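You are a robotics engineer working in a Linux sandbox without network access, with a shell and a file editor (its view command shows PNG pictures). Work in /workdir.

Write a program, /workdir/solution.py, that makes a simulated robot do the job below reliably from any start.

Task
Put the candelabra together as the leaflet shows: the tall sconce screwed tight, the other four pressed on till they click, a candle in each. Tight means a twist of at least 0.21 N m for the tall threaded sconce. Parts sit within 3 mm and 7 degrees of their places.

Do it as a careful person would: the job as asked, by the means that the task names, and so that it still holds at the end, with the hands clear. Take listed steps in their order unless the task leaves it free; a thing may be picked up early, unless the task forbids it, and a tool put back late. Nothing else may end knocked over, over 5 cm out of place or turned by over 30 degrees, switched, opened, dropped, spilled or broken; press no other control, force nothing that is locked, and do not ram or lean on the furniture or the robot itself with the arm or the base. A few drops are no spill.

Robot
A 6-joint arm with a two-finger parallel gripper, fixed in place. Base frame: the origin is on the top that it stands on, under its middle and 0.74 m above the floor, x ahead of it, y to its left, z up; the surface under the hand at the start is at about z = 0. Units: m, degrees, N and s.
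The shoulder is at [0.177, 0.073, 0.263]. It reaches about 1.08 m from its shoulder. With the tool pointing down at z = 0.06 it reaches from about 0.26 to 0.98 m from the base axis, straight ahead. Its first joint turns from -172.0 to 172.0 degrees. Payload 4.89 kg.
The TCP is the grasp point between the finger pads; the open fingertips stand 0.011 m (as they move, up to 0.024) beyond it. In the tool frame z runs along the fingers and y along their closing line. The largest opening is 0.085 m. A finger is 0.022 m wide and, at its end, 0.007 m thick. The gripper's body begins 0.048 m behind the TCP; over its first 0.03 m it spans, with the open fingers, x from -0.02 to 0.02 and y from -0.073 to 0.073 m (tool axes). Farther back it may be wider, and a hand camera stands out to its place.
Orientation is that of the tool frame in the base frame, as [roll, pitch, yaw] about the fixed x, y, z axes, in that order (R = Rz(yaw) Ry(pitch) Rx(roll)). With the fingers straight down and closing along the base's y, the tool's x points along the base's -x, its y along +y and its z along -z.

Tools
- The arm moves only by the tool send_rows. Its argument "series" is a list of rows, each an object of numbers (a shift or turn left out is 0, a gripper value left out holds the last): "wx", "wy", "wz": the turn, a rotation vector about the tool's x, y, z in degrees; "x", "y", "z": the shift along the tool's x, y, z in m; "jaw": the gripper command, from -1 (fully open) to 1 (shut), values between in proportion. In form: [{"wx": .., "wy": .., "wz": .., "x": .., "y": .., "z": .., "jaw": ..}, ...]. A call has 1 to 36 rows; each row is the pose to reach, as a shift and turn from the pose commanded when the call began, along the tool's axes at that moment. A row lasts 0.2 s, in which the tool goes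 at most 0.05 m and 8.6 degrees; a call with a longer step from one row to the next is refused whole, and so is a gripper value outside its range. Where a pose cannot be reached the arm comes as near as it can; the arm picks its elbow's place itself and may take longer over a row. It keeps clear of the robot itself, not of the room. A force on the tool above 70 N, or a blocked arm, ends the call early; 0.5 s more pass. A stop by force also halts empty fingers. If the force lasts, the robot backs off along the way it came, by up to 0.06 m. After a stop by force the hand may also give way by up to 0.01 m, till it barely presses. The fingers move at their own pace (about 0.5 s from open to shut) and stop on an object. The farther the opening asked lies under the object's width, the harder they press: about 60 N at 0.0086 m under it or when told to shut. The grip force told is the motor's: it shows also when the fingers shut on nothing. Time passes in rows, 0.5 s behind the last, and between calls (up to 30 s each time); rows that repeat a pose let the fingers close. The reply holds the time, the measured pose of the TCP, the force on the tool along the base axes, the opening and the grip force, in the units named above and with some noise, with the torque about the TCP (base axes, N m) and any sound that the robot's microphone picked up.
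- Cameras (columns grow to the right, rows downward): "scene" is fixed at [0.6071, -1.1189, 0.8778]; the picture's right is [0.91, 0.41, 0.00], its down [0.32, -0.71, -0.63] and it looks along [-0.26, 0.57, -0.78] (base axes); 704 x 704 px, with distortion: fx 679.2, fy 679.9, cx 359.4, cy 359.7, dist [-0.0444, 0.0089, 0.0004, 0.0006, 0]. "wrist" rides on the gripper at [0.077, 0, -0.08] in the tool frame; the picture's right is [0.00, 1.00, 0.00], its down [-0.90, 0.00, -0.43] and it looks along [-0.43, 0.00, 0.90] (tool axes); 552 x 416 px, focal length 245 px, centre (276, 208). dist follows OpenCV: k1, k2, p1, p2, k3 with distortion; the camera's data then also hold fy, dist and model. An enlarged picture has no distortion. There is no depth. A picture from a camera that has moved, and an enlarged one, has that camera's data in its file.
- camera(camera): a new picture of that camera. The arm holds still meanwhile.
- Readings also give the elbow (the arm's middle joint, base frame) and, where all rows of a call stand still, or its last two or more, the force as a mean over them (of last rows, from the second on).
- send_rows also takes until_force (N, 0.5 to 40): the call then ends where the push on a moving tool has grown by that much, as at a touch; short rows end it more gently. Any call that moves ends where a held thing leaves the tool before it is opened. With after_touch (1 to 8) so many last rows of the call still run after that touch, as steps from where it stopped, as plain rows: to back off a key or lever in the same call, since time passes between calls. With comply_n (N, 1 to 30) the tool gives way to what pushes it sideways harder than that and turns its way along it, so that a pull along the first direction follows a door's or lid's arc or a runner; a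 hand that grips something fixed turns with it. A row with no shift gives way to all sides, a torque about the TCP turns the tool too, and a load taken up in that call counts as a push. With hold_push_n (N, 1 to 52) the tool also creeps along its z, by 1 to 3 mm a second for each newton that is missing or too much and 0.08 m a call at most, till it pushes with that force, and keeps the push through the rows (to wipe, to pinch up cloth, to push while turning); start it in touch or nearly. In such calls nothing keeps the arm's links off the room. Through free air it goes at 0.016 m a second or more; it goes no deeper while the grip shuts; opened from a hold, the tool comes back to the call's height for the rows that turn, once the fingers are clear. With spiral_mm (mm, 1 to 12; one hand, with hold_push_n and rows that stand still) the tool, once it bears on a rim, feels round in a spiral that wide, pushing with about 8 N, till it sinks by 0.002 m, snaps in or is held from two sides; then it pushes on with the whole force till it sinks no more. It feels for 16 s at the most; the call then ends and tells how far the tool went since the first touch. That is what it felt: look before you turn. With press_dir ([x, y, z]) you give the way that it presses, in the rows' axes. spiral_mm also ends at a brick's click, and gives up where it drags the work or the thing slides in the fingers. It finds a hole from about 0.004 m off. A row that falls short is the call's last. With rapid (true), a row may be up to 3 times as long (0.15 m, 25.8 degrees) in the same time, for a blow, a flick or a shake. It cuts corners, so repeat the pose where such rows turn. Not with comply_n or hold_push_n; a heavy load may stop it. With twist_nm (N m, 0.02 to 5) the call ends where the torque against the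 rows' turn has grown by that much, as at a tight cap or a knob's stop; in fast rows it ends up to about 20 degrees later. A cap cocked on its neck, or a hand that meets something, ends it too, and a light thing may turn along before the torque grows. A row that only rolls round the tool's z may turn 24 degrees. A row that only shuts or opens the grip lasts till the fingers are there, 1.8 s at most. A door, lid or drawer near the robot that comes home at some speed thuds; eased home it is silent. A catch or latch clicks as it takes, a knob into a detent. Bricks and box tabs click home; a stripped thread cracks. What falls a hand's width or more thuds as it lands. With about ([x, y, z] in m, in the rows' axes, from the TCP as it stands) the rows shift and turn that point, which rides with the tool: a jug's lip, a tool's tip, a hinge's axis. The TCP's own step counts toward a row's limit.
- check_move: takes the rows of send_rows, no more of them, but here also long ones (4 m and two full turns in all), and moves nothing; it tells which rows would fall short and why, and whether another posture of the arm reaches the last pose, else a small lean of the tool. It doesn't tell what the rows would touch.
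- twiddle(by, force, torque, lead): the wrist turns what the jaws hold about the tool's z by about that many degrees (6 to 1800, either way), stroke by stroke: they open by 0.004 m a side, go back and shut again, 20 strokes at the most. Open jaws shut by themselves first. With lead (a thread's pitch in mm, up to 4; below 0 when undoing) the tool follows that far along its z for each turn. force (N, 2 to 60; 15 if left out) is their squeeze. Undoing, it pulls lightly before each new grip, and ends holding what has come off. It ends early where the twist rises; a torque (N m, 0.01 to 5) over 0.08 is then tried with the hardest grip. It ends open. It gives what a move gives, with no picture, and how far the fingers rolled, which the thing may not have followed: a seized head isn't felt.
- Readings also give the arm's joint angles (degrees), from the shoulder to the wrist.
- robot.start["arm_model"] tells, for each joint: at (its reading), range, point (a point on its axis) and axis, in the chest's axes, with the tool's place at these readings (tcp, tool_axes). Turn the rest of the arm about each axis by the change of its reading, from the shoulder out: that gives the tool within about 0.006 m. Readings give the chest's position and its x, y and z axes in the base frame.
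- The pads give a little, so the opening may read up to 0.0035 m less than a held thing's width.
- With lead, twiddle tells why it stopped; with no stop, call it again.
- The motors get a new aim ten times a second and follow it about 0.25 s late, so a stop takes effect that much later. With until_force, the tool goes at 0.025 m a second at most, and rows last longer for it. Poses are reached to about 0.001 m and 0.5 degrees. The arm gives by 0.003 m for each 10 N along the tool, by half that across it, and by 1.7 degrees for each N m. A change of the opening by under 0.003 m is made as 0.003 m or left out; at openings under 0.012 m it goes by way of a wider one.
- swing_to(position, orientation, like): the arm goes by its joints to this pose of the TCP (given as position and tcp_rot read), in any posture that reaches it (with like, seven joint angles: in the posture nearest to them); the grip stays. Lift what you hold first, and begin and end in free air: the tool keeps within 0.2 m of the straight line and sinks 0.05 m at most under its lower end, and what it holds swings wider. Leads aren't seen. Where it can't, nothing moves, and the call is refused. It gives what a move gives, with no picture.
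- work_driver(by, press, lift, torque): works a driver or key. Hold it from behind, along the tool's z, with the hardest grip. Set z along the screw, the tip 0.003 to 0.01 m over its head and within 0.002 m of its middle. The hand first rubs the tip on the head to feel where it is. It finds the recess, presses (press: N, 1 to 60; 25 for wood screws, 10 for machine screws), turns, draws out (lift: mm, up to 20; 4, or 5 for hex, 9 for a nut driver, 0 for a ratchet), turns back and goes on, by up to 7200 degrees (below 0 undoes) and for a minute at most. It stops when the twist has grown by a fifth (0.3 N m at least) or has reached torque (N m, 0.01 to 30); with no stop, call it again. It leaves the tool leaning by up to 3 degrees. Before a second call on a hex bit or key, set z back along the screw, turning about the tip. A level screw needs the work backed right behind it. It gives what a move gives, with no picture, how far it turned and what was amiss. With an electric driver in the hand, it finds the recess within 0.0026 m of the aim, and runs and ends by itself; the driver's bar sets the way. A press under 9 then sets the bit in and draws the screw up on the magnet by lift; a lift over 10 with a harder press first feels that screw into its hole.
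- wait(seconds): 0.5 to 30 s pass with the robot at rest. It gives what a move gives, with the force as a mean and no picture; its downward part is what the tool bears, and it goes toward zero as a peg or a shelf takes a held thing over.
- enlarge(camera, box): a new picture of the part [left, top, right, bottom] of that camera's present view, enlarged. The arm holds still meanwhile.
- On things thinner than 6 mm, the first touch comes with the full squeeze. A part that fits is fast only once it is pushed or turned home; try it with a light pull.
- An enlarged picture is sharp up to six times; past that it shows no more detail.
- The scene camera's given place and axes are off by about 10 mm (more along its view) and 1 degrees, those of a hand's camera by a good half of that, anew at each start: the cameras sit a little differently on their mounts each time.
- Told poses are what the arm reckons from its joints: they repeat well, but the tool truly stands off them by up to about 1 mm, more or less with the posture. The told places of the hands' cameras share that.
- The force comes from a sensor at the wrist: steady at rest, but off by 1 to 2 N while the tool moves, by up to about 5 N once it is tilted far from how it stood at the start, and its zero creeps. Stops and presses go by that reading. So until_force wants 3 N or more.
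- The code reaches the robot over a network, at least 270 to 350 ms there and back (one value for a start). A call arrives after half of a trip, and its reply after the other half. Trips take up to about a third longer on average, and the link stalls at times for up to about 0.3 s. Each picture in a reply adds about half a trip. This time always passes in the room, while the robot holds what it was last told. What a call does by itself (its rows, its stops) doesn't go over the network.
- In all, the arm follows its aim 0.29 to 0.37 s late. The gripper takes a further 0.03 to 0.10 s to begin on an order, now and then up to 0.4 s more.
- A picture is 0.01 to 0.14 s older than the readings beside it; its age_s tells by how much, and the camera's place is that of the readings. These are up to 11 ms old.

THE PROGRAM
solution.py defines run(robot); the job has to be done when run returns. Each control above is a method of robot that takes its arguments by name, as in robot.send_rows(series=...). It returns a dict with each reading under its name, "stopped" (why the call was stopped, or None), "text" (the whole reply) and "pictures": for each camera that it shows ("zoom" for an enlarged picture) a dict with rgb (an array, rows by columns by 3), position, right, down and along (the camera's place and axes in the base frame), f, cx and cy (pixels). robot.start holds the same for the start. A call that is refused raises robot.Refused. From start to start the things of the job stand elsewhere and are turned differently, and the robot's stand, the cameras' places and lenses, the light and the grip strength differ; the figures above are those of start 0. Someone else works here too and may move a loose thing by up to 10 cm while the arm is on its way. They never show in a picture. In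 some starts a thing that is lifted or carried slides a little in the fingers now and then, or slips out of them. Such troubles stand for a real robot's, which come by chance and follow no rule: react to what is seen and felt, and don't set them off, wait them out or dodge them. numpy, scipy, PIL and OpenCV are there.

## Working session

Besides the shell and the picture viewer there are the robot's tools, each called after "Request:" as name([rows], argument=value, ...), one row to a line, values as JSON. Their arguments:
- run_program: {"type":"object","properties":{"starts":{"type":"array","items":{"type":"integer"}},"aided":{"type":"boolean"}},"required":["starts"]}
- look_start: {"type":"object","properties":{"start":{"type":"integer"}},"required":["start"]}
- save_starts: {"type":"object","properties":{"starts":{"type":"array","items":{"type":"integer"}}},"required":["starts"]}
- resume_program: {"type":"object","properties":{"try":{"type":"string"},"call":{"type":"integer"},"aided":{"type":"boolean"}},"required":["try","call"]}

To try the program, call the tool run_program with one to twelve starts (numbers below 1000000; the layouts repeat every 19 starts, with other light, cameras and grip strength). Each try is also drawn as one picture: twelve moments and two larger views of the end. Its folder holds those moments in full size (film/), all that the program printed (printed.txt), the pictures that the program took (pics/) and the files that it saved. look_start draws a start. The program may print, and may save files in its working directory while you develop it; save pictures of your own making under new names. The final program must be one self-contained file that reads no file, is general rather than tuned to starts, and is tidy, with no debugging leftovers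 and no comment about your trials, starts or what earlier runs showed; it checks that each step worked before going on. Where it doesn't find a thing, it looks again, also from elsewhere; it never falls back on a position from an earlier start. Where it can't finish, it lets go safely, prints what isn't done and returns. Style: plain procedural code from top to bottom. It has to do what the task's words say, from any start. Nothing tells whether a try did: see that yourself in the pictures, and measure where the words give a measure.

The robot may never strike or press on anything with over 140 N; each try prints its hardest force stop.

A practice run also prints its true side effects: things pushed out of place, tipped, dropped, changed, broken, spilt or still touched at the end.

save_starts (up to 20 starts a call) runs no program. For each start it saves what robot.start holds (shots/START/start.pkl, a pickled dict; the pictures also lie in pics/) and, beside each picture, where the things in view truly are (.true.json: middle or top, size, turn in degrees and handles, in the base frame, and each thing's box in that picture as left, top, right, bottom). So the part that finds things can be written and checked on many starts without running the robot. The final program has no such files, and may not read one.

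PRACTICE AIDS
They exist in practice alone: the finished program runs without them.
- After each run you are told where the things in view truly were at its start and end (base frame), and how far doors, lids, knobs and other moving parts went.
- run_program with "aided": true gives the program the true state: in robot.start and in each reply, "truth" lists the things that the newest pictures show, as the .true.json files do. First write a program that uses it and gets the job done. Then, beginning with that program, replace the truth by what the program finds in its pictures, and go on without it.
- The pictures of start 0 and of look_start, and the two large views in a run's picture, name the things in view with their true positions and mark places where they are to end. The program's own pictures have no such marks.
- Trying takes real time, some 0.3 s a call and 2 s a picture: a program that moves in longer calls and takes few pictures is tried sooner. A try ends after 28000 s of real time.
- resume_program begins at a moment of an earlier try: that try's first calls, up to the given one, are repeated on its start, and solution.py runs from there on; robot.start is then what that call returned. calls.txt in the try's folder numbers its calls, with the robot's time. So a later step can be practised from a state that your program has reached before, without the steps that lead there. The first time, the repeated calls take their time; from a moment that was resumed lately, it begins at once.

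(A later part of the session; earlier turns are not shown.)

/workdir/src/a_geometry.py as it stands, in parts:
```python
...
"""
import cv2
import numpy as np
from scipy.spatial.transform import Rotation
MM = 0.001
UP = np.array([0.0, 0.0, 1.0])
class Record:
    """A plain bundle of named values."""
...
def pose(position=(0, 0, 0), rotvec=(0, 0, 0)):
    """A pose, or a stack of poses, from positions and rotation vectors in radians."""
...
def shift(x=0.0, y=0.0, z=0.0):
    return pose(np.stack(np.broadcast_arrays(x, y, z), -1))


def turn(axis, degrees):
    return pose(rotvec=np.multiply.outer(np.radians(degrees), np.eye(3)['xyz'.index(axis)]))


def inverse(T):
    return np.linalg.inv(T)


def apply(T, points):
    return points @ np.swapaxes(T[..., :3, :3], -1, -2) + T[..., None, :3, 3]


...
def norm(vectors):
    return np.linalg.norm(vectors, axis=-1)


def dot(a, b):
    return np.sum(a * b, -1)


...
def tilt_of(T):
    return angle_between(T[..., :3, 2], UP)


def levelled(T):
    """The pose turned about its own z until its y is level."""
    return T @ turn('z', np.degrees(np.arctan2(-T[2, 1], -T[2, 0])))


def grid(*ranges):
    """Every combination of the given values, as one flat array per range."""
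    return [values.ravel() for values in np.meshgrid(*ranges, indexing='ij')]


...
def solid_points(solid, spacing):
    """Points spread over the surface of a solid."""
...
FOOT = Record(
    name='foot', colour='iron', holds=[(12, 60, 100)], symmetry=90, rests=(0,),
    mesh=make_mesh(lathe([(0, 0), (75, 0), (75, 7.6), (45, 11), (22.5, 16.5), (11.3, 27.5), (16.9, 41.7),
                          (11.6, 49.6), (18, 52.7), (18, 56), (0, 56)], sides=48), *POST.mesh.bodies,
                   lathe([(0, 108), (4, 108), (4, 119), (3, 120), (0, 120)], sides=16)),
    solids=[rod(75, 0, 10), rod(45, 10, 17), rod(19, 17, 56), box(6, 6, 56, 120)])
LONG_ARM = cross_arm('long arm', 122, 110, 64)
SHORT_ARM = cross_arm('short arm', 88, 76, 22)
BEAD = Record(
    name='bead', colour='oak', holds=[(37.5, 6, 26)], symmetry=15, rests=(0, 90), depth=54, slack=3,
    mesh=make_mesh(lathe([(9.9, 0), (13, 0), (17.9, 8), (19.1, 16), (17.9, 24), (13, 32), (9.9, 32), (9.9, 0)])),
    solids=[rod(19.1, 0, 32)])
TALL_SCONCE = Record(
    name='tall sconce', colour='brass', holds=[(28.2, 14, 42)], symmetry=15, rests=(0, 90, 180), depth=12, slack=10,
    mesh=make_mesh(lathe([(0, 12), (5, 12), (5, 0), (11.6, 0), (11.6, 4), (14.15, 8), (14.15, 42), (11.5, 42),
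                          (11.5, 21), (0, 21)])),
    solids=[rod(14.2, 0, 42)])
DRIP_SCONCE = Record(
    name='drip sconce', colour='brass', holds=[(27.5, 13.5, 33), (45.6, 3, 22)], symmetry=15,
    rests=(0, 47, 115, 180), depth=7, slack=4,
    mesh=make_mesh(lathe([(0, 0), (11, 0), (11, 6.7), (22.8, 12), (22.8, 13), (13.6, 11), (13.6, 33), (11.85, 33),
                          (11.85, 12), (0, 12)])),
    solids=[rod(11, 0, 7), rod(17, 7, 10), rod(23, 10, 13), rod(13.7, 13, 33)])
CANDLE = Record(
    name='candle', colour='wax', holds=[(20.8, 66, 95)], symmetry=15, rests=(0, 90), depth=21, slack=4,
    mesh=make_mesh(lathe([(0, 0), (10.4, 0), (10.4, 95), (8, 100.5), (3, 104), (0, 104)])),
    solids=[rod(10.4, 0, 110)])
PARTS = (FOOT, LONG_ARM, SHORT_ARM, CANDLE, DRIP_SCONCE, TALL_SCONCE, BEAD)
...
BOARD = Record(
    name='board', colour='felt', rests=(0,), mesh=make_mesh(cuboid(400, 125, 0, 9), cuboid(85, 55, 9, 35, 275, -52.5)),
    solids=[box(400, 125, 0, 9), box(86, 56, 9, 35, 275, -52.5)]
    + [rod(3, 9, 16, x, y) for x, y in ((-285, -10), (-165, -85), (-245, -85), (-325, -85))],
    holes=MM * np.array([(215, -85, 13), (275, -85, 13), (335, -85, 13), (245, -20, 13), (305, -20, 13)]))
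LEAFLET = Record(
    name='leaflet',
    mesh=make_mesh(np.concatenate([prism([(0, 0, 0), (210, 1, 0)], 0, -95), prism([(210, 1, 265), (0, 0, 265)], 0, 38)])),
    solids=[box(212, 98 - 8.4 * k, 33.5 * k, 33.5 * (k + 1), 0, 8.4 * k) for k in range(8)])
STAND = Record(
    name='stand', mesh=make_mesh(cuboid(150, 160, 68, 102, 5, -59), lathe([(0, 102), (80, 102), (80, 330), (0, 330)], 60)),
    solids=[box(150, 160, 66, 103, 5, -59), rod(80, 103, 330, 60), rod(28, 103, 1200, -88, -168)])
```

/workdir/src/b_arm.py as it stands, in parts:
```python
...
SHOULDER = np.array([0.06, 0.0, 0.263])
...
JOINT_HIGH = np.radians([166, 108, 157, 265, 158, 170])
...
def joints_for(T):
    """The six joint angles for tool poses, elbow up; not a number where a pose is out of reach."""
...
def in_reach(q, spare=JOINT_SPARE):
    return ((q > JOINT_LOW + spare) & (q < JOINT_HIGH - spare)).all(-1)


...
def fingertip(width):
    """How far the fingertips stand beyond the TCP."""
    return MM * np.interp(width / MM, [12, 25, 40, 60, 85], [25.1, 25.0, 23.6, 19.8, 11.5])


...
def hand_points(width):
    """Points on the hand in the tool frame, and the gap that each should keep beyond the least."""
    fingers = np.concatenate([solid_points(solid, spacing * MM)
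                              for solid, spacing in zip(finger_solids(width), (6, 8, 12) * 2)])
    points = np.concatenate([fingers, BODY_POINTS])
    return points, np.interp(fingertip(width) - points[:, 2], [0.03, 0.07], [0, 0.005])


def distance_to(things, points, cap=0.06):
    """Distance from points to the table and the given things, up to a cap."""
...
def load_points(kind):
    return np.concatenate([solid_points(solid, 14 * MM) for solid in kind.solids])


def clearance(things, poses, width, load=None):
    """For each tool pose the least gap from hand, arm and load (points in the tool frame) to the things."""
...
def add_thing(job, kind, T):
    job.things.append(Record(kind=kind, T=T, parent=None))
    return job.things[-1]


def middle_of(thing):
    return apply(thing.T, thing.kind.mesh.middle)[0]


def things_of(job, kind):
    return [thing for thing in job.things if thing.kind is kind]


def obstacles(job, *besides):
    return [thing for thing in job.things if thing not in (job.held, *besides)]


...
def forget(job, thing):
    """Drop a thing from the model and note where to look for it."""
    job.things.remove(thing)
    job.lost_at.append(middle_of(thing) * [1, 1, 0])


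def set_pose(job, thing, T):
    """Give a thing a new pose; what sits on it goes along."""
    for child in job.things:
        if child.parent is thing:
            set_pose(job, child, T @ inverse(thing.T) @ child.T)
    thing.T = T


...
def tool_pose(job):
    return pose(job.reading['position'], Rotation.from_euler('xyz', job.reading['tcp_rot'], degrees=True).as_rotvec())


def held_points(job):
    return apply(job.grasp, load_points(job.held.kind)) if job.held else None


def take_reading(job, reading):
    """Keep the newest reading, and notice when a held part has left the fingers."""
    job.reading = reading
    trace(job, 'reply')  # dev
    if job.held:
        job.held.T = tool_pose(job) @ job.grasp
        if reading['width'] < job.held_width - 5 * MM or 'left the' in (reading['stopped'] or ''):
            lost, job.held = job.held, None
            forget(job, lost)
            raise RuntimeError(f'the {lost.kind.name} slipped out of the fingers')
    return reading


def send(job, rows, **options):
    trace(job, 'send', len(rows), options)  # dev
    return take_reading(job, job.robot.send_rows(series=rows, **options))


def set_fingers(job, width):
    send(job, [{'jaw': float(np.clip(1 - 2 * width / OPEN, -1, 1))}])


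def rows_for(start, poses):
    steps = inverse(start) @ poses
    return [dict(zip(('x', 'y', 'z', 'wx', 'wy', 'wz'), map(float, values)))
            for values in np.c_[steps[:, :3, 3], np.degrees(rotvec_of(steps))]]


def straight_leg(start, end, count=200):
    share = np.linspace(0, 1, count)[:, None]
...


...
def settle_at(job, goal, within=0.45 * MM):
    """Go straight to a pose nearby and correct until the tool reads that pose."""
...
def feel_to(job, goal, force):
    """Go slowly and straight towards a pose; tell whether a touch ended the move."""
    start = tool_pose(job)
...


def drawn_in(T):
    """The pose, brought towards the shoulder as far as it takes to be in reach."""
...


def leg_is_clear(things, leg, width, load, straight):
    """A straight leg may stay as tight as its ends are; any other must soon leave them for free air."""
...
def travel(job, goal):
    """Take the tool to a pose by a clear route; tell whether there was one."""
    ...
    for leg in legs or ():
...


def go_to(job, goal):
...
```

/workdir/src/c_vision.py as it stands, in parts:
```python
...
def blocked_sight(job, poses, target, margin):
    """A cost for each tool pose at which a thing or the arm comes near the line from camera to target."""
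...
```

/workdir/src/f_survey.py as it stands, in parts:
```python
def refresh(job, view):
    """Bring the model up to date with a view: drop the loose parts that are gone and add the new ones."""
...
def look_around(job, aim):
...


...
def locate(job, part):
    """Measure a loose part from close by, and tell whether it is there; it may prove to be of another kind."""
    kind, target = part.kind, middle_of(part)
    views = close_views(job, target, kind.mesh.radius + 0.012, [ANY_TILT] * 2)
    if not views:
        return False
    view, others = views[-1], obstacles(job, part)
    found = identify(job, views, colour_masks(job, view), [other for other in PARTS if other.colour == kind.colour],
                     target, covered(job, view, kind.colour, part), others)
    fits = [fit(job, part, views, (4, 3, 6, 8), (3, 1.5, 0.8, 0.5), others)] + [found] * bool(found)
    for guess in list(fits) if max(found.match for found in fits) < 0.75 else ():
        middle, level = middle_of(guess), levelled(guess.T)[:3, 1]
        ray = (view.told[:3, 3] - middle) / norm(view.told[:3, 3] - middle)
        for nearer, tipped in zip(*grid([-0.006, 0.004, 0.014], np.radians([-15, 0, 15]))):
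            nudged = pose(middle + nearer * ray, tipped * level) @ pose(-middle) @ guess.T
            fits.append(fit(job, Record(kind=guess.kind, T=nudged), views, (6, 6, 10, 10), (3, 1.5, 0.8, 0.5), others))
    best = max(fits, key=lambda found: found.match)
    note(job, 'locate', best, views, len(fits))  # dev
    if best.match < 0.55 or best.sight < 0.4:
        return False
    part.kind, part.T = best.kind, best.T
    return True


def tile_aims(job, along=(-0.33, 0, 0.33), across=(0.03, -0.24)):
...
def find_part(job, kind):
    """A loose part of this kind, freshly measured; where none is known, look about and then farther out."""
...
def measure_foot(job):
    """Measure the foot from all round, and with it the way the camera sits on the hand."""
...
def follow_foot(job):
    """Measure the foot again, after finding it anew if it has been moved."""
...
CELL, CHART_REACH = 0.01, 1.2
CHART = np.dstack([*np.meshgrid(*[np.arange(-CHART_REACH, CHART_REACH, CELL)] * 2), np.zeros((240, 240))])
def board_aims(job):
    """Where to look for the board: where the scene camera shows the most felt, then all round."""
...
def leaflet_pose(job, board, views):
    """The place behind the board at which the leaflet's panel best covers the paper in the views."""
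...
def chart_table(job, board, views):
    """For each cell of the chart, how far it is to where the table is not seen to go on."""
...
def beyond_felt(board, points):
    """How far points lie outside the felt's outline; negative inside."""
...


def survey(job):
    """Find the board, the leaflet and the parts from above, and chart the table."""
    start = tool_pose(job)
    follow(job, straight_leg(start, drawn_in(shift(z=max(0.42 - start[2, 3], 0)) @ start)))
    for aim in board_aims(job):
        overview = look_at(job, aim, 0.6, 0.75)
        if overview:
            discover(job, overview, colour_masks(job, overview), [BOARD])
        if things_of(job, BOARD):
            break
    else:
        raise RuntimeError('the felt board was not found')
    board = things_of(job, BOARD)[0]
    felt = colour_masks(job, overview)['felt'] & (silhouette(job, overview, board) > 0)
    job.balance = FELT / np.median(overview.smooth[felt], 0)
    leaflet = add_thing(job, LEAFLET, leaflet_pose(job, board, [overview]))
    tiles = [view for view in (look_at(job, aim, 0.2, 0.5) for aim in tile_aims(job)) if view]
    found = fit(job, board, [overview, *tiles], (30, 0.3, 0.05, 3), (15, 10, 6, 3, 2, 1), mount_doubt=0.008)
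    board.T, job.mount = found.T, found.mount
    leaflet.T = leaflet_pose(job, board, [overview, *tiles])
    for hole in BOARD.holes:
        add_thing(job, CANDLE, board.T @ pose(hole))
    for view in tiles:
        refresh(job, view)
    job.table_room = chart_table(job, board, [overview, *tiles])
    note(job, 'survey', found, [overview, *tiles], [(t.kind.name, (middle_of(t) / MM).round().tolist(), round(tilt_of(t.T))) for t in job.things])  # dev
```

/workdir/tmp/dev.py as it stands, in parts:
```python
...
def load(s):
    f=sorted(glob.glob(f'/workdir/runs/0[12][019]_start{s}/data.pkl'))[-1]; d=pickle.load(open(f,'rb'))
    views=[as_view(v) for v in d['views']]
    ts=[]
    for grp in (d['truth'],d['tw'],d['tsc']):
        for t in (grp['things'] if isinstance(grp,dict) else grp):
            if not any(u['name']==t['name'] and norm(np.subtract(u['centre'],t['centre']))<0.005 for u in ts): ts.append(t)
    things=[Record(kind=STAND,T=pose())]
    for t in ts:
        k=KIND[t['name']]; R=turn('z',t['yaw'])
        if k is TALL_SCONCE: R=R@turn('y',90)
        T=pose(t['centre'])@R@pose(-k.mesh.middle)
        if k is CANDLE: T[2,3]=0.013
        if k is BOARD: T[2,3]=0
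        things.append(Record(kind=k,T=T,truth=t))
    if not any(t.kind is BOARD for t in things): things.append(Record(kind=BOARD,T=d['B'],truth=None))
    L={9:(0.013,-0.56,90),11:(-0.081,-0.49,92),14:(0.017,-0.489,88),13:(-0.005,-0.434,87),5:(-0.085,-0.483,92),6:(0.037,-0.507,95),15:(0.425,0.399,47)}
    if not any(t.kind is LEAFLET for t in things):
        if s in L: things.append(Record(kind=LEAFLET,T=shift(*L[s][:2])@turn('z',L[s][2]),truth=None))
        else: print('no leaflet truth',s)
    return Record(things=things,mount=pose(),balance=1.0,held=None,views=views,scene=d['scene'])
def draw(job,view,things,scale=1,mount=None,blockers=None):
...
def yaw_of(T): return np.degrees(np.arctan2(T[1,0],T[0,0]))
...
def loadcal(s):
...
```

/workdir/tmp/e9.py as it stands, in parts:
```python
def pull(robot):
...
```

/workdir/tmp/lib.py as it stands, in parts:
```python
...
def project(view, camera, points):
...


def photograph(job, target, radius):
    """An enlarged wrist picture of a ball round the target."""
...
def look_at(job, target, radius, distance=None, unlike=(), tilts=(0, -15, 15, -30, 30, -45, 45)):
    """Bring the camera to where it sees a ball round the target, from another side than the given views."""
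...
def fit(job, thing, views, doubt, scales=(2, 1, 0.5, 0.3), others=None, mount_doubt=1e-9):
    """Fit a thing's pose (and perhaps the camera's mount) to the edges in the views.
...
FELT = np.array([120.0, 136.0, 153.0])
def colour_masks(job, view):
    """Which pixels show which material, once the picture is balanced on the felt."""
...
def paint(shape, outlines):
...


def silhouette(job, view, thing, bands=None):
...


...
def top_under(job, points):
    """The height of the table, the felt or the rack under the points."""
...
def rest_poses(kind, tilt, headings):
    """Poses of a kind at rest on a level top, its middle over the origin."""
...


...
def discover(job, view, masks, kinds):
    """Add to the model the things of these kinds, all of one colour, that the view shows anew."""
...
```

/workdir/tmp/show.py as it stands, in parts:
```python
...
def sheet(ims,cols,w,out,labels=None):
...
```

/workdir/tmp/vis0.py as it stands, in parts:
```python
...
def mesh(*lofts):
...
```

```bash
cd /workdir && cat > src/g_plan.py <<'E'


# ---------------------------------------------------------------- choosing grips and places

PLAY = 8 * MM
APPROACH = 0.075
HOVER = 0.06
MOST_TILT = 62
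JOINT_WEIGHTS = np.array([1, 1, 1, 0.6, 0.6, 0.3])


@cache
def grips_for(kind, hold):
    """Tool poses in a part's frame that grip it by this hold, with a cost for each."""
    width, low, high = MM * np.array(hold)
    offsets = [0] if kind.mesh.round else [0, -0.025, 0.025, -0.05, 0.05]
    offset, lean, depth = grid(offsets, np.arange(-180, 180, 7.5), (1, 0.6, 0.2))
    past = depth * ((high - low) / 2 - 1.5 * MM)
    T = shift(offset, 0, (low + high) / 2) @ turn('y', 180 + lean) @ shift(z=past - fingertip(width))
    way_in = shift(z=1) @ T[:, None] @ shift(z=-np.linspace(0, 0.03, 4))
    gap = distance_to([Record(kind=kind, T=shift(z=1))], apply(way_in, hand_points(width + PLAY)[0])).min((1, 2))
    cost = np.abs(offset) / 0.025 + np.abs(lean) / 90 + 1.5 * (1 - depth)
    return Record(T=T, width=width, lean=np.abs(lean), central=offset == 0, cost=np.where(gap > 0.5 * MM, cost, np.inf))


def room_for_hand(things, poses, width, rise, margin):
    """Which tool poses leave room for the hand: there, straight above and on the way out along the fingers."""
    good = np.ones(len(poses), bool)
    moves = [(0, 0), *[(0, back) for back in (APPROACH, 0.05, 0.03, 0.012)], *[(up, 0) for up in np.linspace(rise, 0.012, 4)]]
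    for up, back in moves:
        at = shift(z=up) @ poses[good] @ shift(z=-back)
        good[good] = in_reach(joints_for(at)) & (clearance(things, at, width) > (margin if up or back else 0.8 * MM))
    return good


def best_place(job, part, places, grip, width):
    """The best of the places for a part held by this grip, or None."""
    poses = places.poses @ grip
    q, near = joints_for(poses), joints_for(tool_pose(job))
    cost = places.cost + 0.2 * np.abs(q - near) @ JOINT_WEIGHTS
    if places.final:
        entry = places.poses[0, :3, 3] + part.kind.depth * MM * UP
        cost += blocked_sight(job, shift(z=places.rise) @ poses, entry, 0.02) + (part.kind is TALL_SCONCE) * q[:, 5]
    usable = np.flatnonzero(in_reach(q) & (tilt_of(poses) > 180 - MOST_TILT))
    order = usable[np.argsort(cost[usable])][:96]
    for margin in (5 * MM, 1 * MM):
        for batch in np.array_split(order, len(order) // 12 + 1):
            for k in batch[room_for_hand(obstacles(job, part), poses[batch], width + PLAY, places.rise, margin)]:
                return places.poses[k]
    return None


def plan_grip(job, part, places):
    """The best way to take a part so that the hand can also leave it at one of the places, or None."""
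    kind, others = part.kind, obstacles(job, part)
    frames = (levelled(part.T) if kind.symmetry < 90 else part.T) @ turn('z', np.arange(0, 360, kind.symmetry))
    for hold in kind.holds[:1] if places.final else kind.holds:
        grips, leads_on = grips_for(kind, hold), {}
        spins, ids = grid(range(len(frames)), range(len(grips.T)))
        poses = frames[spins] @ grips.T[ids]
        q, tilt, end_tilt = joints_for(poses), 180 - tilt_of(poses), np.abs(grips.lean - places.tilt)[ids]
        cost = (grips.cost[ids] + (tilt / 40) ** 2 + (end_tilt / 40) ** 2 + 4 * np.abs(poses[:, 2, 1])
                + 0.2 * np.abs(q - joints_for(tool_pose(job))) @ JOINT_WEIGHTS)
        usable = in_reach(q) & np.isfinite(cost) & (np.maximum(tilt, end_tilt) < MOST_TILT)
        if places.final:
            usable &= grips.central[ids] & (end_tilt <= (45 if kind is CANDLE else 0))
        order = np.flatnonzero(usable)[np.argsort(cost[usable])]
        for margin in (5 * MM, 1 * MM):
            for batch in np.array_split(order, len(order) // 24 + 1):
                for k in batch[room_for_hand(others, poses[batch], grips.width + PLAY, 0.03, margin)]:
                    if ids[k] not in leads_on:
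                        leads_on[ids[k]] = best_place(job, part, places, grips.T[ids[k]], grips.width) is not None
                    if leads_on[ids[k]]:
                        return Record(frame=frames[spins[k]], grip=grips.T[ids[k]], width=grips.width)
    return None


def look_up(chart, points):
    cells = np.clip(np.rint((points + CHART_REACH) / CELL).astype(int), 0, len(chart) - 1)
    return chart[cells[..., 1], cells[..., 0]]


def chart_gaps(things):
    """For each cell of the chart, how far it is to the nearest of the things, seen from above."""
    outlines = [(apply(thing.T, solid_points(solid, 0.03))[:, :2] + CHART_REACH) / CELL
                for thing in things for solid in thing.kind.solids[thing.kind is BOARD:]]
    return CELL * cv2.distanceTransform(1 - paint(CHART.shape[:2], outlines), cv2.DIST_L2, 5)


def table_spots(job, room):
    """Poses spread over the table and the felt, this far from the table's edge at least."""
    spots = CHART[::2, ::2][job.table_room[::2, ::2] > room]
    return pose(spots + top_under(job, spots)[:, None] * UP)


def lies_flat(job, points):
    """Whether sets of points are wholly over the felt or wholly beside it."""
    beyond = beyond_felt(things_of(job, BOARD)[0], points)
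    return (beyond.max(-1) < -3 * MM) | (beyond.min(-1) > 4 * MM)


def awkwardness(points):
    """A cost for points too near to the arm or too far from it for easy work."""
    return 10 * np.maximum(np.abs(norm((points - SHOULDER)[..., :2]) - 0.6) - 0.12, 0)


def rest_places(job, part, tilt):
    """Free flat places where a part can be set down at this tilt, clear of where the candelabra will be."""
    kind = part.kind
    rests = rest_poses(kind, tilt, np.arange(0, 360, 15))
    rests = np.concatenate([rests, rests @ turn('z', 180)]) if tilt else rests
    poses = (table_spots(job, 0.1)[::2, None] @ rests).reshape(-1, 4, 4)
    corners = kind.mesh.corners
    points = apply(poses, corners[::len(corners) // 16 | 1] if kind.mesh.round else load_points(kind)[::7])
    spot = poses[:, :3, 3]
    gap = look_up(chart_gaps(obstacles(job, part)), points).min(1)
    if job.foot:
        gap = np.minimum(gap, norm((points - job.foot.T[:3, 3])[..., :2]).min(1) - 0.135)
    inward = (SHOULDER - spot) * [1, 1, 0] / norm((SHOULDER - spot)[:, :2])[:, None]
    cost = (50 * np.maximum(0.1 - gap, 0) + awkwardness(spot) + norm(spot - middle_of(part))
            - 2 * dot(inward, poses[:, :3, 2]) + 0.2 * (top_under(job, spot) == 0))
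    usable = lies_flat(job, points) & (gap > 0.03) & (look_up(job.table_room, points).min(1) > 0.05)
    return Record(poses=poses[usable], cost=cost[usable], tilt=tilt, rise=0.03, final=False)


def seat_places(seat):
    poses = seat.on.part.T @ seat.offset @ turn('z', np.arange(0, 360, seat.kind.symmetry))
    return Record(poses=poses, cost=np.zeros(len(poses)), tilt=0, rise=seat.kind.depth * MM + HOVER, final=True)


def foot_place(job):
    """Where the foot should stand, its x along the long arm, and whether that is where it stands now.

    It has to stand flat to take the pressing, with every sconce in reach and the other things clear of
    the arms.
    """
    foot, gaps = job.foot, chart_gaps(obstacles(job, job.foot))
    poses = np.concatenate([foot.T @ turn('z', np.array([0, 90])),
                            (table_spots(job, 0.16)[:, None] @ turn('z', np.arange(0, 180, 15))).reshape(-1, 4, 4)])
    stays, spot = np.arange(len(poses)) < 2, poses[:, :3, 3]
    sconces = apply(poses, MM * np.array([(0, 0, 0), (LONG_ARM.pin, 0, 0), (-LONG_ARM.pin, 0, 0),
                                          (0, SHORT_ARM.pin, 0), (0, -SHORT_ARM.pin, 0)]))
    gap = (look_up(gaps, sconces) - [0.075, 0.023, 0.023, 0.023, 0.023]).min(1)
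    way = look_up(gaps, np.linspace(foot.T[:3, 3], spot, 12)).min(0)
    cost = (60 * np.maximum(0.09 - gap, 0) + awkwardness(sconces).max(1) + 4 * norm(spot - foot.T[:3, 3])
            + 4 * (way < min(0.085, look_up(gaps, foot.T[:3, 3]) - 0.005)) + (spot[:, 2] > foot.T[2, 3] + 6 * MM) - 3 * stays)
    rim = spot[:, None] + apply(turn('z', np.arange(0, 360, 15)), np.array([0.075, 0, 0]))[:, 0]
    usable = np.flatnonzero(lies_flat(job, rim) & (tilt_of(poses) < 1.5) & (gap > 0.025))
    upright = turn('z', np.arange(0, 360, 60)) @ turn('y', 180)
    for k in usable[np.argsort(cost[usable])][:200]:
        if all(room_for_hand(obstacles(job, foot), pose(sconce + 0.11 * UP) @ upright, 0.04, 0.2, 0.01).any()
               for sconce in sconces[k]):
            return poses[k], stays[k]
    raise RuntimeError('there is no room for the candelabra')
E
cat > src/h_steps.py <<'E'


# ---------------------------------------------------------------- handling parts

def second_look(job, thing, doubt, scales=(1.5, 0.8, 0.5, 0.3), target=None, radius=None):
    """Fit a thing to a new picture taken from where the hand is."""
    view = photograph(job, middle_of(thing) if target is None else target, radius or thing.kind.mesh.radius + 0.012)
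    seen = fit(job, thing, [view], doubt, scales)
    note(job, 'second', seen, [view], ((middle_of(seen) - middle_of(thing)) / MM).round(1))  # dev
    return seen


def grip_part(job, part, plan):
    """Close the fingers on a part, after a last look to see that it is still there."""
    name, part.T = part.kind.name, plan.frame
    set_fingers(job, plan.width + PLAY)
    go_to(job, part.T @ plan.grip @ shift(z=-APPROACH))
    seen = second_look(job, part, (1, 0.5, 0.3, 0.5))
    if seen.match < 0.45 or norm(middle_of(seen) - middle_of(part)) > 4 * MM:
        raise RuntimeError(f'the {name} is not where it was')
    goal = seen.T @ plan.grip
    settle_at(job, goal @ shift(z=-APPROACH))
    if feel_to(job, goal, 6) and norm((tool_pose(job) - goal)[:3, 3]) > 2 * MM:
        raise RuntimeError(f'the fingers met something on the way to the {name}')
    settle_at(job, goal)
    set_fingers(job, 0)
    if not -3.5 * MM < job.reading['width'] - plan.width < 2 * MM:
        raise RuntimeError(f'the fingers did not close on the {name} as they should')
    job.held, job.grasp, job.held_width = part, inverse(plan.grip), plan.width


def lift(job):
    """Raise the held part by feel, as far as there is room."""
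    start = tool_pose(job)
    for height in (0.075, 0.05, 0.03):
        if leg_is_clear(obstacles(job), straight_leg(start, shift(z=height) @ start), job.held_width, held_points(job), True):
            break
    if feel_to(job, shift(z=height) @ start, 9):
        raise RuntimeError(f'the {job.held.kind.name} does not come free')


def let_go(job):
    """Open the fingers a little and draw them back."""
    width = job.held_width if job.held else job.reading['width']
    job.held = None
    set_fingers(job, width + PLAY)
    feel_to(job, drawn_in(tool_pose(job) @ shift(z=-APPROACH)), 10)


def measure_grasp(job):
    """See how the held part sits in the fingers, in which it may have slid."""
    part = job.held
    view = photograph(job, middle_of(part), part.kind.mesh.radius + 0.015)
    held = fit(job, part, [view], (0.4, 1.5, 0.4, 0.4), (1, 0.5, 0.3))
    slid = fit(job, part, [view], (4, 6, 8, 2), (5, 3, 1.5, 0.8, 0.5, 0.3))
    seen = slid if slid.match > held.match + 0.05 else held
    note(job, 'grasp', seen, [view], [held.match.round(2), slid.match.round(2), ((middle_of(seen) - middle_of(part)) / MM).round(1)])  # dev
    part.T, job.grasp = seen.T, inverse(tool_pose(job)) @ seen.T


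def set_down(job):
    """Stand the held part on a free flat spot, as nearly upright as the hand can."""
    part = job.held
    for tilt in part.kind.rests:
        place = best_place(job, part, rest_places(job, part, tilt), inverse(job.grasp), job.held_width)
        if place is not None:
            goal = place @ inverse(job.grasp)
            go_to(job, shift(z=0.03) @ goal)
            if not feel_to(job, shift(z=-0.012) @ goal, 4):
                raise RuntimeError(f'there is nothing under the {part.kind.name}')
            if (tool_pose(job) - goal)[2, 3] > 0.02:
                raise RuntimeError(f'something is in the way of the {part.kind.name}')
            part.T = pose((tool_pose(job) - goal)[:3, 3] * [1, 1, 0]) @ place
            return let_go(job)
    raise RuntimeError(f'there is no place to put the {part.kind.name} down')


def move_to_better_rest(job, part):
    """Move a part that cannot be gripped for fitting to a free spot, turning it towards upright."""
    for tilt in part.kind.rests:
        plan = plan_grip(job, part, rest_places(job, part, tilt))
        if plan:
            grip_part(job, part, plan)
            lift(job)
            return set_down(job)
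    raise RuntimeError(f'the {part.kind.name} cannot be gripped where it lies')


def move_foot(job, place):
    """Carry the foot just clear of the table, so that it only slides if the grip is too weak for it."""
    foot = job.foot
    places = Record(poses=place @ turn('z', np.arange(0, 360, 90)), cost=np.zeros(4), tilt=0, rise=0.03, final=False)
    plan = plan_grip(job, foot, places)
    if not plan:
        raise RuntimeError('the foot cannot be gripped where it stands')
    grip_part(job, foot, plan)
    start, goal = tool_pose(job), best_place(job, foot, places, plan.grip, plan.width) @ plan.grip
    height = max(start[2, 3], goal[2, 3]) + 0.022
    first, last = (shift(z=height - T[2, 3]) @ T for T in (start, goal))
    feel_to(job, first, 40)
    if leg_is_clear(obstacles(job), straight_leg(first, last), plan.width, held_points(job), True):
        feel_to(job, last, 30)
    else:
        travel(job, last)
    for _ in range(3):
        feel_to(job, shift(z=goal[2, 3] - 0.012 - tool_pose(job)[2, 3]) @ tool_pose(job), 22)
        if job.robot.wait(seconds=0.5)['mean force'][2] > -8:
            break
    let_go(job)


# ---------------------------------------------------------------- the steps of the leaflet

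def stand_foot(job):
    """See to it that the foot stands flat with room round it."""
    if not job.foot:
        job.foot = find_part(job, FOOT)
        if not measure_foot(job):
            follow_foot(job)
    for _ in range(4):
        place, stays = foot_place(job)
        note(job, 'place', Record(kind=FOOT, T=place, match=0, sight=0), [], stays)  # dev
        if stays:
            job.foot.T = place
            return job.foot
        move_foot(job, place)
        if not measure_foot(job):
            follow_foot(job)
    raise RuntimeError('the foot does not stand well')


def misfit(seat, part):
    """How far a part is from its seat: sideways, in height and in angle."""
    offset = inverse(seat.on.part.T @ seat.offset) @ part.T
    heading = 0 if part.kind.mesh.round else np.degrees(np.arcsin(min(abs(offset[1, 0]), 1)))
    return norm(offset[:2, 3]), offset[2, 3], max(tilt_of(offset), heading)


def bring_over(job, seat):
    """Carry the held part to just above its seat, and line it up there by sight."""
    part, parent, depth = job.held, seat.on.part, seat.kind.depth * MM
    place = best_place(job, part, seat_places(seat), inverse(job.grasp), job.held_width)
    if place is None:
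        raise RuntimeError(f'the seat of the {part.kind.name} is out of reach')
    offset = inverse(parent.T) @ place
    go_to(job, shift(z=depth + HOVER) @ place @ inverse(job.grasp))
    target, radius = (None, None) if parent.kind.mesh.round else (place[:3, 3], 0.045)
    seen = second_look(job, parent, (1.2, 0.3, 0.2, 0.5 if parent.kind.mesh.round else 2), (2.5, 1.5, 0.8, 0.5, 0.3), target, radius)
    if seen.match < 0.4:
        raise RuntimeError(f'the {parent.kind.name} is not where it was')
    set_pose(job, parent, seen.T)
    measure_grasp(job)
    home = parent.T @ offset @ inverse(job.grasp)
    settle_at(job, shift(z=depth + HOVER) @ home)
    if not feel_to(job, shift(z=depth + 8 * MM) @ home, 4):
        settle_at(job, shift(z=depth + 8 * MM) @ home, 0.3 * MM)


def downward(job):
    return [float(value) for value in -tool_pose(job)[2, :3]]


def lower_onto(job, seat):
    """Lower the held part until it bears on its seat, feeling round for the hole where it catches."""
    part = job.held
    for attempt in range(5):
        touched = feel_to(job, shift(z=-misfit(seat, part)[1] - 6 * MM) @ tool_pose(job), 4)
        sideways, height, _ = misfit(seat, part)
        note(job, 'lower', Record(kind=part.kind, T=part.T, match=0, sight=0), [], [touched, round(sideways / MM, 1), round(height / MM, 1)])  # dev
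        if not touched or sideways > 8 * MM:
            break
        if height < part.kind.slack * MM:
            return
        send(job, [{}] * 4, hold_push_n=8, spiral_mm=3 + attempt // 2, press_dir=downward(job))
    raise RuntimeError(f'the {part.kind.name} does not go onto its seat')


def press_on(job):
    """Press the held sconce ever harder until it clicks; if no click is heard, try it with a light pull."""
    for force in (16, 24, 30, 36, 42, 48, 52):
        send(job, [{}] * 12, hold_push_n=force, comply_n=3, press_dir=downward(job))
        if job.clicked:
            break
    send(job, [{}] * 12, hold_push_n=1, comply_n=2, press_dir=downward(job))
    if not job.clicked and not send(job, [{'z': -k * MM} for k in range(1, 6)], until_force=3)['stopped']:
        raise RuntimeError('the drip sconce does not click on')


def screw_on(job, seat, grip):
    """Start the held sconce on its thread under a light push, run it down and tighten it."""
    part = job.held
    room = np.degrees(JOINT_HIGH[5] - joints_for(tool_pose(job))[5])
    turned = part.T @ turn('z', -np.arange(8, np.clip(room, 9, 288), 8)) @ inverse(job.grasp)
    send(job, rows_for(tool_pose(job), turned), hold_push_n=4, twist_nm=0.3)
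    job.held = None
    set_fingers(job, job.held_width + PLAY)
    settle_at(job, part.T @ grip)
    for _ in range(9):
        if take_reading(job, job.robot.twiddle(by=360, force=30, torque=0.42, lead=1.25))['stopped']:
            break
    set_fingers(job, 0)
    part.T = tool_pose(job) @ inverse(grip)
    if not any(send(job, [{'wz': 0.5 * k} for k in range(1, 31)], twist_nm=0.4)['stopped'] for _ in range(2)):
        raise RuntimeError('the tall sconce does not come tight')


def is_seated(job, seat, part):
    """Whether a look from the hand's place, or failing that a closer one, shows the part in its seat."""
    seen = second_look(job, part, (1.2, 1.5, 1.5, 2))
    for found in (seen.match > 0.5, None):
        if found:
            part.T = seen.T
        if found or found is None and locate(job, part) and part.kind is seat.kind:
            sideways, height, angle = misfit(seat, part)
            note(job, 'seated', Record(kind=part.kind, T=part.T, match=0, sight=0), [], [round(sideways / MM, 1), round(height / MM, 1), round(angle, 1)])  # dev
            if sideways < 3.5 * MM and abs(height) < 3 * MM and angle < 6:
                return True
    return False


def fit_part(job, seat):
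    """Fetch a part for this seat, put it there and make it fast."""
    for _ in range(6):
        part = find_part(job, seat.kind)
        plan = plan_grip(job, part, seat_places(seat))
        if plan:
            break
        move_to_better_rest(job, part)
    else:
        raise RuntimeError(f'the {seat.kind.name} cannot be gripped for fitting')
    sideways, height, angle = misfit(seat, part)
    grip_part(job, part, plan)
    job.clicked = False
    if sideways > 3 * MM or height > seat.kind.slack * MM or angle > 6:
        lift(job)
        bring_over(job, seat)
    lower_onto(job, seat)
    if part.kind is DRIP_SCONCE:
        press_on(job)
    if part.kind is TALL_SCONCE:
        screw_on(job, seat, plan.grip)
    let_go(job)
    part.T = pose(-misfit(seat, part)[1] * UP) @ part.T
    if not is_seated(job, seat, part):
        raise RuntimeError(f'the {seat.kind.name} does not sit right')
    part.parent = seat.on.part
    return part


def put_down_safely(job):
    """Get the hand empty and clear."""
    if job.held and job.held is not job.foot:
        if not feel_to(job, drawn_in(shift(z=0.075) @ tool_pose(job)), 9):
            look_around(job, tool_pose(job)[:3, 3] * [1, 1, 0])
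            measure_grasp(job)
            return set_down(job)
    let_go(job)


def persist(job, step, *details):
    """Do a step; after a mishap empty the hand, look things over and try again."""
    for attempt in range(8):
        try:
            if attempt:
                job.lost_at.append(tool_pose(job)[:3, 3] * [1, 1, 0])
                put_down_safely(job)
                if job.foot:
                    follow_foot(job)
            return step(job, *details)
        except (RuntimeError, job.robot.Refused) as mishap:
            print(f'Trying again: {mishap}.')
    raise RuntimeError('too many mishaps')


def plan_seats():
    """The seats in the leaflet's order: which kind goes where on the part of which other seat."""
    def seat(kind, on, z, x=0, heading=0):
        return Record(kind=kind, on=on, offset=shift(x * MM, 0, z * MM) @ turn('z', heading), part=None)

    foot = seat(FOOT, None, 0)
    long_arm, short_arm = seat(LONG_ARM, foot, 56), seat(SHORT_ARM, foot, 98, heading=90)
    tall = seat(TALL_SCONCE, foot, 108)
    drips = [seat(DRIP_SCONCE, arm, 10, side * arm.kind.pin) for arm in (short_arm, long_arm) for side in (1, -1)]
    candles = [seat(CANDLE, drip, 12) for drip in drips[::-1]] + [seat(CANDLE, tall, 21)]
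    return [foot, long_arm, seat(BEAD, foot, 66), short_arm, tall, *drips, *candles]


def check_candles(job, seats):
    """Look at each candle once more, and mark its seat as empty if it is no longer in it."""
    for seat in seats:
        if seat.kind is CANDLE:
            look_at(job, middle_of(seat.part), 0.08)
            if not is_seated(job, seat, seat.part):
                seat.part.parent, seat.part = None, None


def run(robot):
    job = Record(robot=robot, reading=robot.start, things=[], foot=None, held=None, clicked=False,
                 mount=pose(), balance=1.0, told_offsets=[], lost_at=[], tried_at=[])
    add_thing(job, STAND, pose())
    seats = plan_seats()
    resume(job, seats)  # dev
    try:
        if not job.foot:  # dev
            pass  # dev
        survey(job)
        for _ in range(3):
            for seat in seats:
                if not seat.part:
                    seat.part = persist(job, fit_part, seat) if seat.on else persist(job, stand_foot)
                    checkpoint(job, seats)  # dev
            persist(job, check_candles, seats)
            if all(seat.part for seat in seats):
                break
    except (RuntimeError, robot.Refused) as mishap:
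        print(f'Giving up: {mishap}.')
    try:
        if job.held:
            put_down_safely(job)
        travel(job, drawn_in(shift(z=max(0.4 - tool_pose(job)[2, 3], 0)) @ tool_pose(job)))
    except (RuntimeError, robot.Refused) as mishap:
        print(f'The hand may not be clear: {mishap}.')
    missing = [seat.kind.name for seat in seats if not seat.part]
    print('Not fitted: ' + ', '.join(missing) + '.' if missing else 'The candelabra is put together.')
    finish(job, seats)  # dev
E
python3 - <<'E'
p='/workdir/src/a_geometry.py'; s=open(p).read()
s=s.replace('import cv2\n','from functools import cache\n\nimport cv2\n',1)
open(p,'w').write(s)
p='/workdir/src/b_arm.py'; s=open(p).read()
s=s.replace('''    trace(job, 'reply')  # dev
''','''    trace(job, 'reply')  # dev
    job.clicked |= any(sound in str(reading.get('heard')) for sound in ('snap', 'click'))
''')
s=s.replace('''    job.things.remove(thing)
    job.lost_at''','''    job.things.remove(thing)
    job.foot = None if thing is job.foot else job.foot
    job.lost_at''')
open(p,'w').write(s)
p='/workdir/src/f_survey.py'; s=open(p).read()
s=s.replace('''    part.kind, part.T = best.kind, best.T
''','''    part.kind, part.T = best.kind, best.T
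    if best.kind.symmetry < 90 and tilt_of(best.T) < 3:
        part.T = pose(middle_of(best) - best.kind.mesh.middle)
''')
open(p,'w').write(s)
E
python3 - <<'E'
p='/workdir/src/h_steps.py'; s=open(p).read()
s=s.replace('''        if not job.foot:  # dev
            pass  # dev
        survey(job)''','''        survey(job)''')
open(p,'w').write(s)
E
cat > src/z_dev.py <<'E'


import pickle as _pickle, time as _time
np.set_printoptions(suppress=True, precision=1, linewidth=220)
DEV = Record(calls=0, last='', truth={}, notes=[], log=None, resumed=False)
_NAMES = {'iron candelabra foot': 'foot', 'long cross arm': 'long arm', 'short cross arm': 'short arm', 'short red candle': 'candle',
          'oak spacer bead': 'bead', 'drip sconce': 'drip sconce', 'tall threaded sconce': 'tall sconce', 'blue felt board': 'board'}
_KINDS = {k.name: k for k in (*PARTS, BOARD, LEAFLET, STAND)}


def _log(text, show=False):
    if DEV.log is None:
        DEV.log = open('trace.txt', 'w')
    DEV.log.write(text + '\n'); DEV.log.flush()
    if show: print(text)


class _Spy:
    def __init__(self, robot):
        self._r = robot
    def __getattr__(self, name):
        value = getattr(self._r, name)
        if name in ('start', 'Refused'): return value
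        def call(**kw):
            DEV.calls += 1
            r = value(**kw)
            t = r.get('truth')
            if t is not None: DEV.truth = t['things'] if isinstance(t, dict) else t
            if 'position' in r:
                o = {k: (np.round(v, 2).tolist() if k == 'press_dir' else v) for k, v in kw.items() if k != 'series'}
                rows = kw.get('series') or [{}]
                _log('%4d %6.1f %s n%d %s %s -> p%s r%s f%s t%s w%.1f g%.0f %s %s' % (
                    DEV.calls, r['time_s'], name[:4], len(rows), o or '', ('jaw%.2f' % rows[-1]['jaw']) if 'jaw' in rows[-1] else '', np.array(r['position']) / MM,
                    np.array(r['tcp_rot']), np.array(r.get('mean force', r.get('ft_force'))), r['torque'], r['width'] / MM, r['grasp_force'],
                    r.get('heard', ''), (r['stopped'] or '')[:70]))
            return r
        return call


def trace(job, *a):
    pass


def note(job, tag, found, views, extra=''):
    c = apply(found.T, found.kind.mesh.middle)[0]
    ts = [t for t in DEV.truth if _NAMES.get(t['name']) == found.kind.name]
    err = ''
    if ts and views:
        t = min(ts, key=lambda t: norm(np.array(t['centre']) - c))
        err = ' err %s ttilt %s tyaw %s' % ((c - t['centre']) / MM, t['tilt'], t['yaw'])
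    _log('# %d [%d] %.0fs %s %s at %s tilt %.1f yaw %.1f m%.2f s%.2f %s%s' % (len(DEV.notes), DEV.calls, job.reading['time_s'], tag, found.kind.name, c / MM, tilt_of(found.T),
         np.degrees(np.arctan2(found.T[1, 0], found.T[0, 0])), found.match, found.sight, extra, err))
    DEV.notes.append(dict(tag=tag, kind=found.kind.name, T=found.T, mount=job.mount, balance=job.balance, things=[(t.kind.name, t.T) for t in job.things],
                          held=job.things.index(job.held) if job.held else None, truth=DEV.truth, table=getattr(job, 'table_room', None) if tag == 'survey' else None,
                          views=[dict(png=cv2.imencode('.png', v.rgb)[1], told=v.told, tool=v.hand.T, width=2 * (v.hand.kind.solids[0][1] - 3.7 * MM), f=v.f, centre=v.centre) for v in views]))


def checkpoint(job, seats):
    n = sum(bool(s.part) for s in seats)
    _log('## checkpoint %d after call %d, %.0f s, cpu %.0f' % (n, DEV.calls, job.reading['time_s'], _time.process_time()))
    ix = lambda t: job.things.index(t) if t in job.things else None
    _pickle.dump(dict(things=[(t.kind.name, t.T, ix(t.parent)) for t in job.things], seats=[ix(s.part) for s in seats], foot=ix(job.foot), calls=DEV.calls,
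                      **{k: getattr(job, k) for k in ('mount', 'balance', 'told_offsets', 'lost_at', 'tried_at', 'table_room')}), open('check%d.pkl' % n, 'wb'))


def resume(job, seats):
    job.robot = _Spy(job.robot)
    if RESUME:
        d = _pickle.loads(RESUME)
        job.things = [Record(kind=_KINDS[k], T=np.array(T), parent=None) for k, T, _ in d['things']]
        for t, (_, _, p) in zip(job.things, d['things']): t.parent = None if p is None else job.things[p]
        for s, p in zip(seats, d['seats']): s.part = None if p is None else job.things[p]
        job.foot = job.things[d['foot']]; DEV.calls = d['calls']
        for k in ('mount', 'balance', 'told_offsets', 'lost_at', 'tried_at', 'table_room'): setattr(job, k, d[k])
        globals()['survey'] = lambda job: None


def finish(job, seats):
    _pickle.dump(DEV.notes, open('notes.pkl', 'wb'))
    print('time %.0f calls %d cpu %.0f' % (job.reading['time_s'], DEV.calls, _time.process_time()))


_run = run
def run(robot):
    try:
        _run(robot)
    except Exception:
        _pickle.dump(DEV.notes, open('notes.pkl', 'wb'))
        raise

RESUME = None
E
cat > tmp/mk.sh <<'E'
cd /workdir; cat src/[a-z]_*.py > tmp/lib.py; cp tmp/lib.py solution.py
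if [ -n "$1" ]; then python3 -c "
import sys; print('RESUME =', repr(open(sys.argv[1],'rb').read()))" $1 >> solution.py; fi
E
sh tmp/mk.sh && python3 -c "
import sys; sys.path.insert(0,'tmp'); import lib; print('ok')"; wc solution.py
```

```text
ok
 1573  9585 76179 solution.py
```

```bash
cd /workdir && sed -i 's/^def tilt_of.*$//' tmp/dev.py && python3 - <<'E'
p='/workdir/tmp/dev.py'; s=open(p).read()
s=s.replace("    return Record(things=things,mount=pose(),balance=1.0,held=None,views=views,scene=d['scene'])","    for t in things: t.parent=None\n    return Record(things=things,mount=pose(),balance=1.0,held=None,foot=None,lost_at=[],tried_at=[],views=views,scene=d['scene'])")
open(p,'w').write(s)
E
cat > tmp/s1.py <<'E'
from dev import *
import lib
ims=[]; charts=[]; out={}
for s in map(int,sys.argv[2:]):
    ref=loadcal(s); job=load(s); job.things=job.things[:1]; t0=time.time()
    ov=[v for v in job.views if v.tag=='overfull'][0]; tiles=[v for v in job.views if v.tag=='tile']
    job.robot=Record(start=pickle.load(open(f'shots/{s}/start.pkl','rb')))
    aim=board_aims(job)[0]
    discover(job,ov,colour_masks(job,ov),[BOARD]); board=first(job,BOARD)
    felt = colour_masks(job, ov)['felt'] & (silhouette(job, ov, board) > 0)
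    job.balance = FELT / np.median(ov.smooth[felt], 0)
    leaflet = add_thing(job, LEAFLET, leaflet_pose(job, board, [ov])); L0=leaflet.T
    found = fit(job, board, [ov, *tiles], (30, 0.3, 0.05, 3), (15, 10, 6, 3, 2, 1), mount_doubt=0.008)
    board.T, job.mount = found.T, found.mount
    leaflet.T = leaflet_pose(job, board, [ov, *tiles]); t1=time.time()
    for hole in BOARD.holes: add_thing(job, CANDLE, board.T @ pose(hole))
    for view in tiles: refresh(job, view)
    job.table_room = chart_table(job, board, [ov, *tiles])
    Lr=things_of(ref,LEAFLET); res=[]; used=set()
    for t in ref.things:
        if t.kind in PARTS:
            c=[(norm(middle_of(u)-middle_of(t)),k) for k,u in enumerate(job.things) if u.kind is t.kind]
            if c and min(c)[0]<0.02: used.add(min(c)[1])
            else: res.append('MISSING '+t.kind.name)
    res+=[('EXTRA',u.kind.name,middle_of(u)*1000) for k,u in enumerate(job.things) if k not in used and u.kind in PARTS]
    print(s,'%.1f %.1fs'%(t1-t0,time.time()-t1),'aim',(aim-board.T[:3,3])*1000,'nb',len(things_of(job,BOARD)),'L',[((L-Lr[0].T)[:3,3]*1000,round(yaw_of(L)-yaw_of(Lr[0].T))) if Lr else L[:3,3]*1000 for L in (L0,leaflet.T)],res)
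    im=draw(job,ov,job.things)
    p=CHART[(job.table_room>0)&(job.table_room<0.015)]
    for u in project(ov,ov.told@job.mount,p): cv2.circle(im,(int(u[0]),int(u[1])),2,(255,0,0),-1)
    ims.append(im)
    pickle.dump((job.table_room,leaflet.T),open(f'tmp/chart{s}.pkl','wb'))
sheet(ims,4,460,sys.argv[1],sys.argv[2:])
E
(python3 tmp/s1.py tmp/g.png 0 1 2 3 4 5 6 7 8 9 > tmp/o1.txt 2>&1 &) ; python3 tmp/s1.py tmp/g2.png 10 11 12 13 14 15 16 17 18; sleep 20; cat tmp/o1.txt
```

```text
10 7.7 9.0s aim [  -4.3  -160.82    0.65] nb 1 L [(array([23.62, 13.08, -0.84]), 0), (array([27.55, 12.47, -1.2 ]), -1)] []
11 3.1 7.4s aim [  9.46 -45.7    0.42] nb 1 L [(array([12.42,  5.21, -0.25]), -2), (array([ 5.5 ,  9.49, -0.47]), 1)] []
12 5.1 10.3s aim [  29.74 -162.29   -0.62] nb 1 L [(array([28.29,  3.79,  0.11]), 0), (array([38.24, 11.64, -0.  ]), 0)] []
13 5.9 13.1s aim [  -6.09 -128.51   -0.39] nb 1 L [(array([27.32,  0.08, -0.12]), 0), (array([27.56, 11.34, -0.15]), 3)] ['MISSING long arm']
14 3.2 5.8s aim [-13.44 -19.11   0.55] nb 1 L [(array([10.94, 17.95, -0.42]), -1), (array([ 8.  ,  7.51, -0.61]), 2)] []
15 2.8 7.3s aim [-22.74 -21.77   0.12] nb 1 L [(array([ 22.41, -14.25,  -0.54]), 1), (array([ 31.4 , -19.01,  -0.57]), 4)] []
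16 4.3 7.8s aim [-29.26 131.31   0.36] nb 1 L [(array([ 25.52, -10.98,  -0.71]), -1), (array([35.26, 12.26, -0.87]), 2)] []
17 3.0 5.8s aim [   1.62 -150.83   -0.2 ] nb 1 L [(array([21.41, 14.32, -0.29]), 0), (array([35.01, 21.45, -0.36]), 0)] []
18 4.3 5.6s aim [-18.93 -82.    -0.  ] nb 1 L [(array([31.73, 17.75, -0.49]), 1), (array([32.01, -4.41, -0.51]), 1)] ['MISSING foot', 'MISSING long arm', 'MISSING short arm', 'MISSING drip sconce', 'MISSING tall sconce', ('EXTRA', 'short arm', array([ 163.54, -879.11,    9.  ]))]
no leaflet truth 0
no leaflet truth 0
0 2.9 7.6s aim [   3.09 -137.04    0.87] nb 1 L [array([  19.  , -633.45,   -0.86]), array([  24.91, -651.42,   -0.83])] []
1 3.1 8.1s aim [ -0.09 -96.07  -1.07] nb 1 L [(array([30.02,  5.27,  0.73]), 2), (array([30.44,  7.67,  0.43]), 2)] []
no leaflet truth 2
no leaflet truth 2
2 2.7 7.1s aim [-0.97 31.93  0.3 ] nb 1 L [array([443.54, 383.61,  -0.19]), array([435.18, 386.38,  -0.29])] []
no leaflet truth 3
no leaflet truth 3
3 3.2 6.2s aim [ -6.83 -65.42   0.55] nb 1 L [array([ -35.56, -508.27,   -0.45]), array([ -20.12, -495.53,   -0.57])] []
no leaflet truth 4
no leaflet truth 4
4 19.5 12.7s aim [  7.68 -96.82  -0.76] nb 1 L [array([   8.67, -508.08,    0.69]), array([  24.07, -481.87,    0.68])] ['MISSING long arm', ('EXTRA', 'short arm', array([ 213.58, -744.44,   18.43]))]
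5 3.0 6.3s aim [  -5.39 -130.27    0.22] nb 1 L [(array([-12.38,  15.88,   0.02]), 1), (array([ 9.1 , 13.55, -0.19]), 1)] []
6 3.1 9.7s aim [-24.93 110.8   -0.38] nb 1 L [(array([ -4.33, -16.69,   0.43]), -9), (array([ -1.64, -13.79,   0.35]), -2)] []
7 2.6 7.2s aim [-22.36 -67.58  -0.85] nb 1 L [(array([30.95,  6.46,  0.51]), 1), (array([24.5 , -0.16,  0.24]), 1)] []
8 3.4 7.6s aim [ -4.43 -86.42  -0.77] nb 1 L [(array([26.13, 10.22,  0.37]), 2), (array([32.83, 13.89,  0.22]), 2)] []
9 3.3 7.2s aim [ 11.96 -87.48   0.54] nb 1 L [(array([ 0.54, -4.14, -0.61]), -3), (array([ 2.79,  9.69, -0.59]), -3)] []
```

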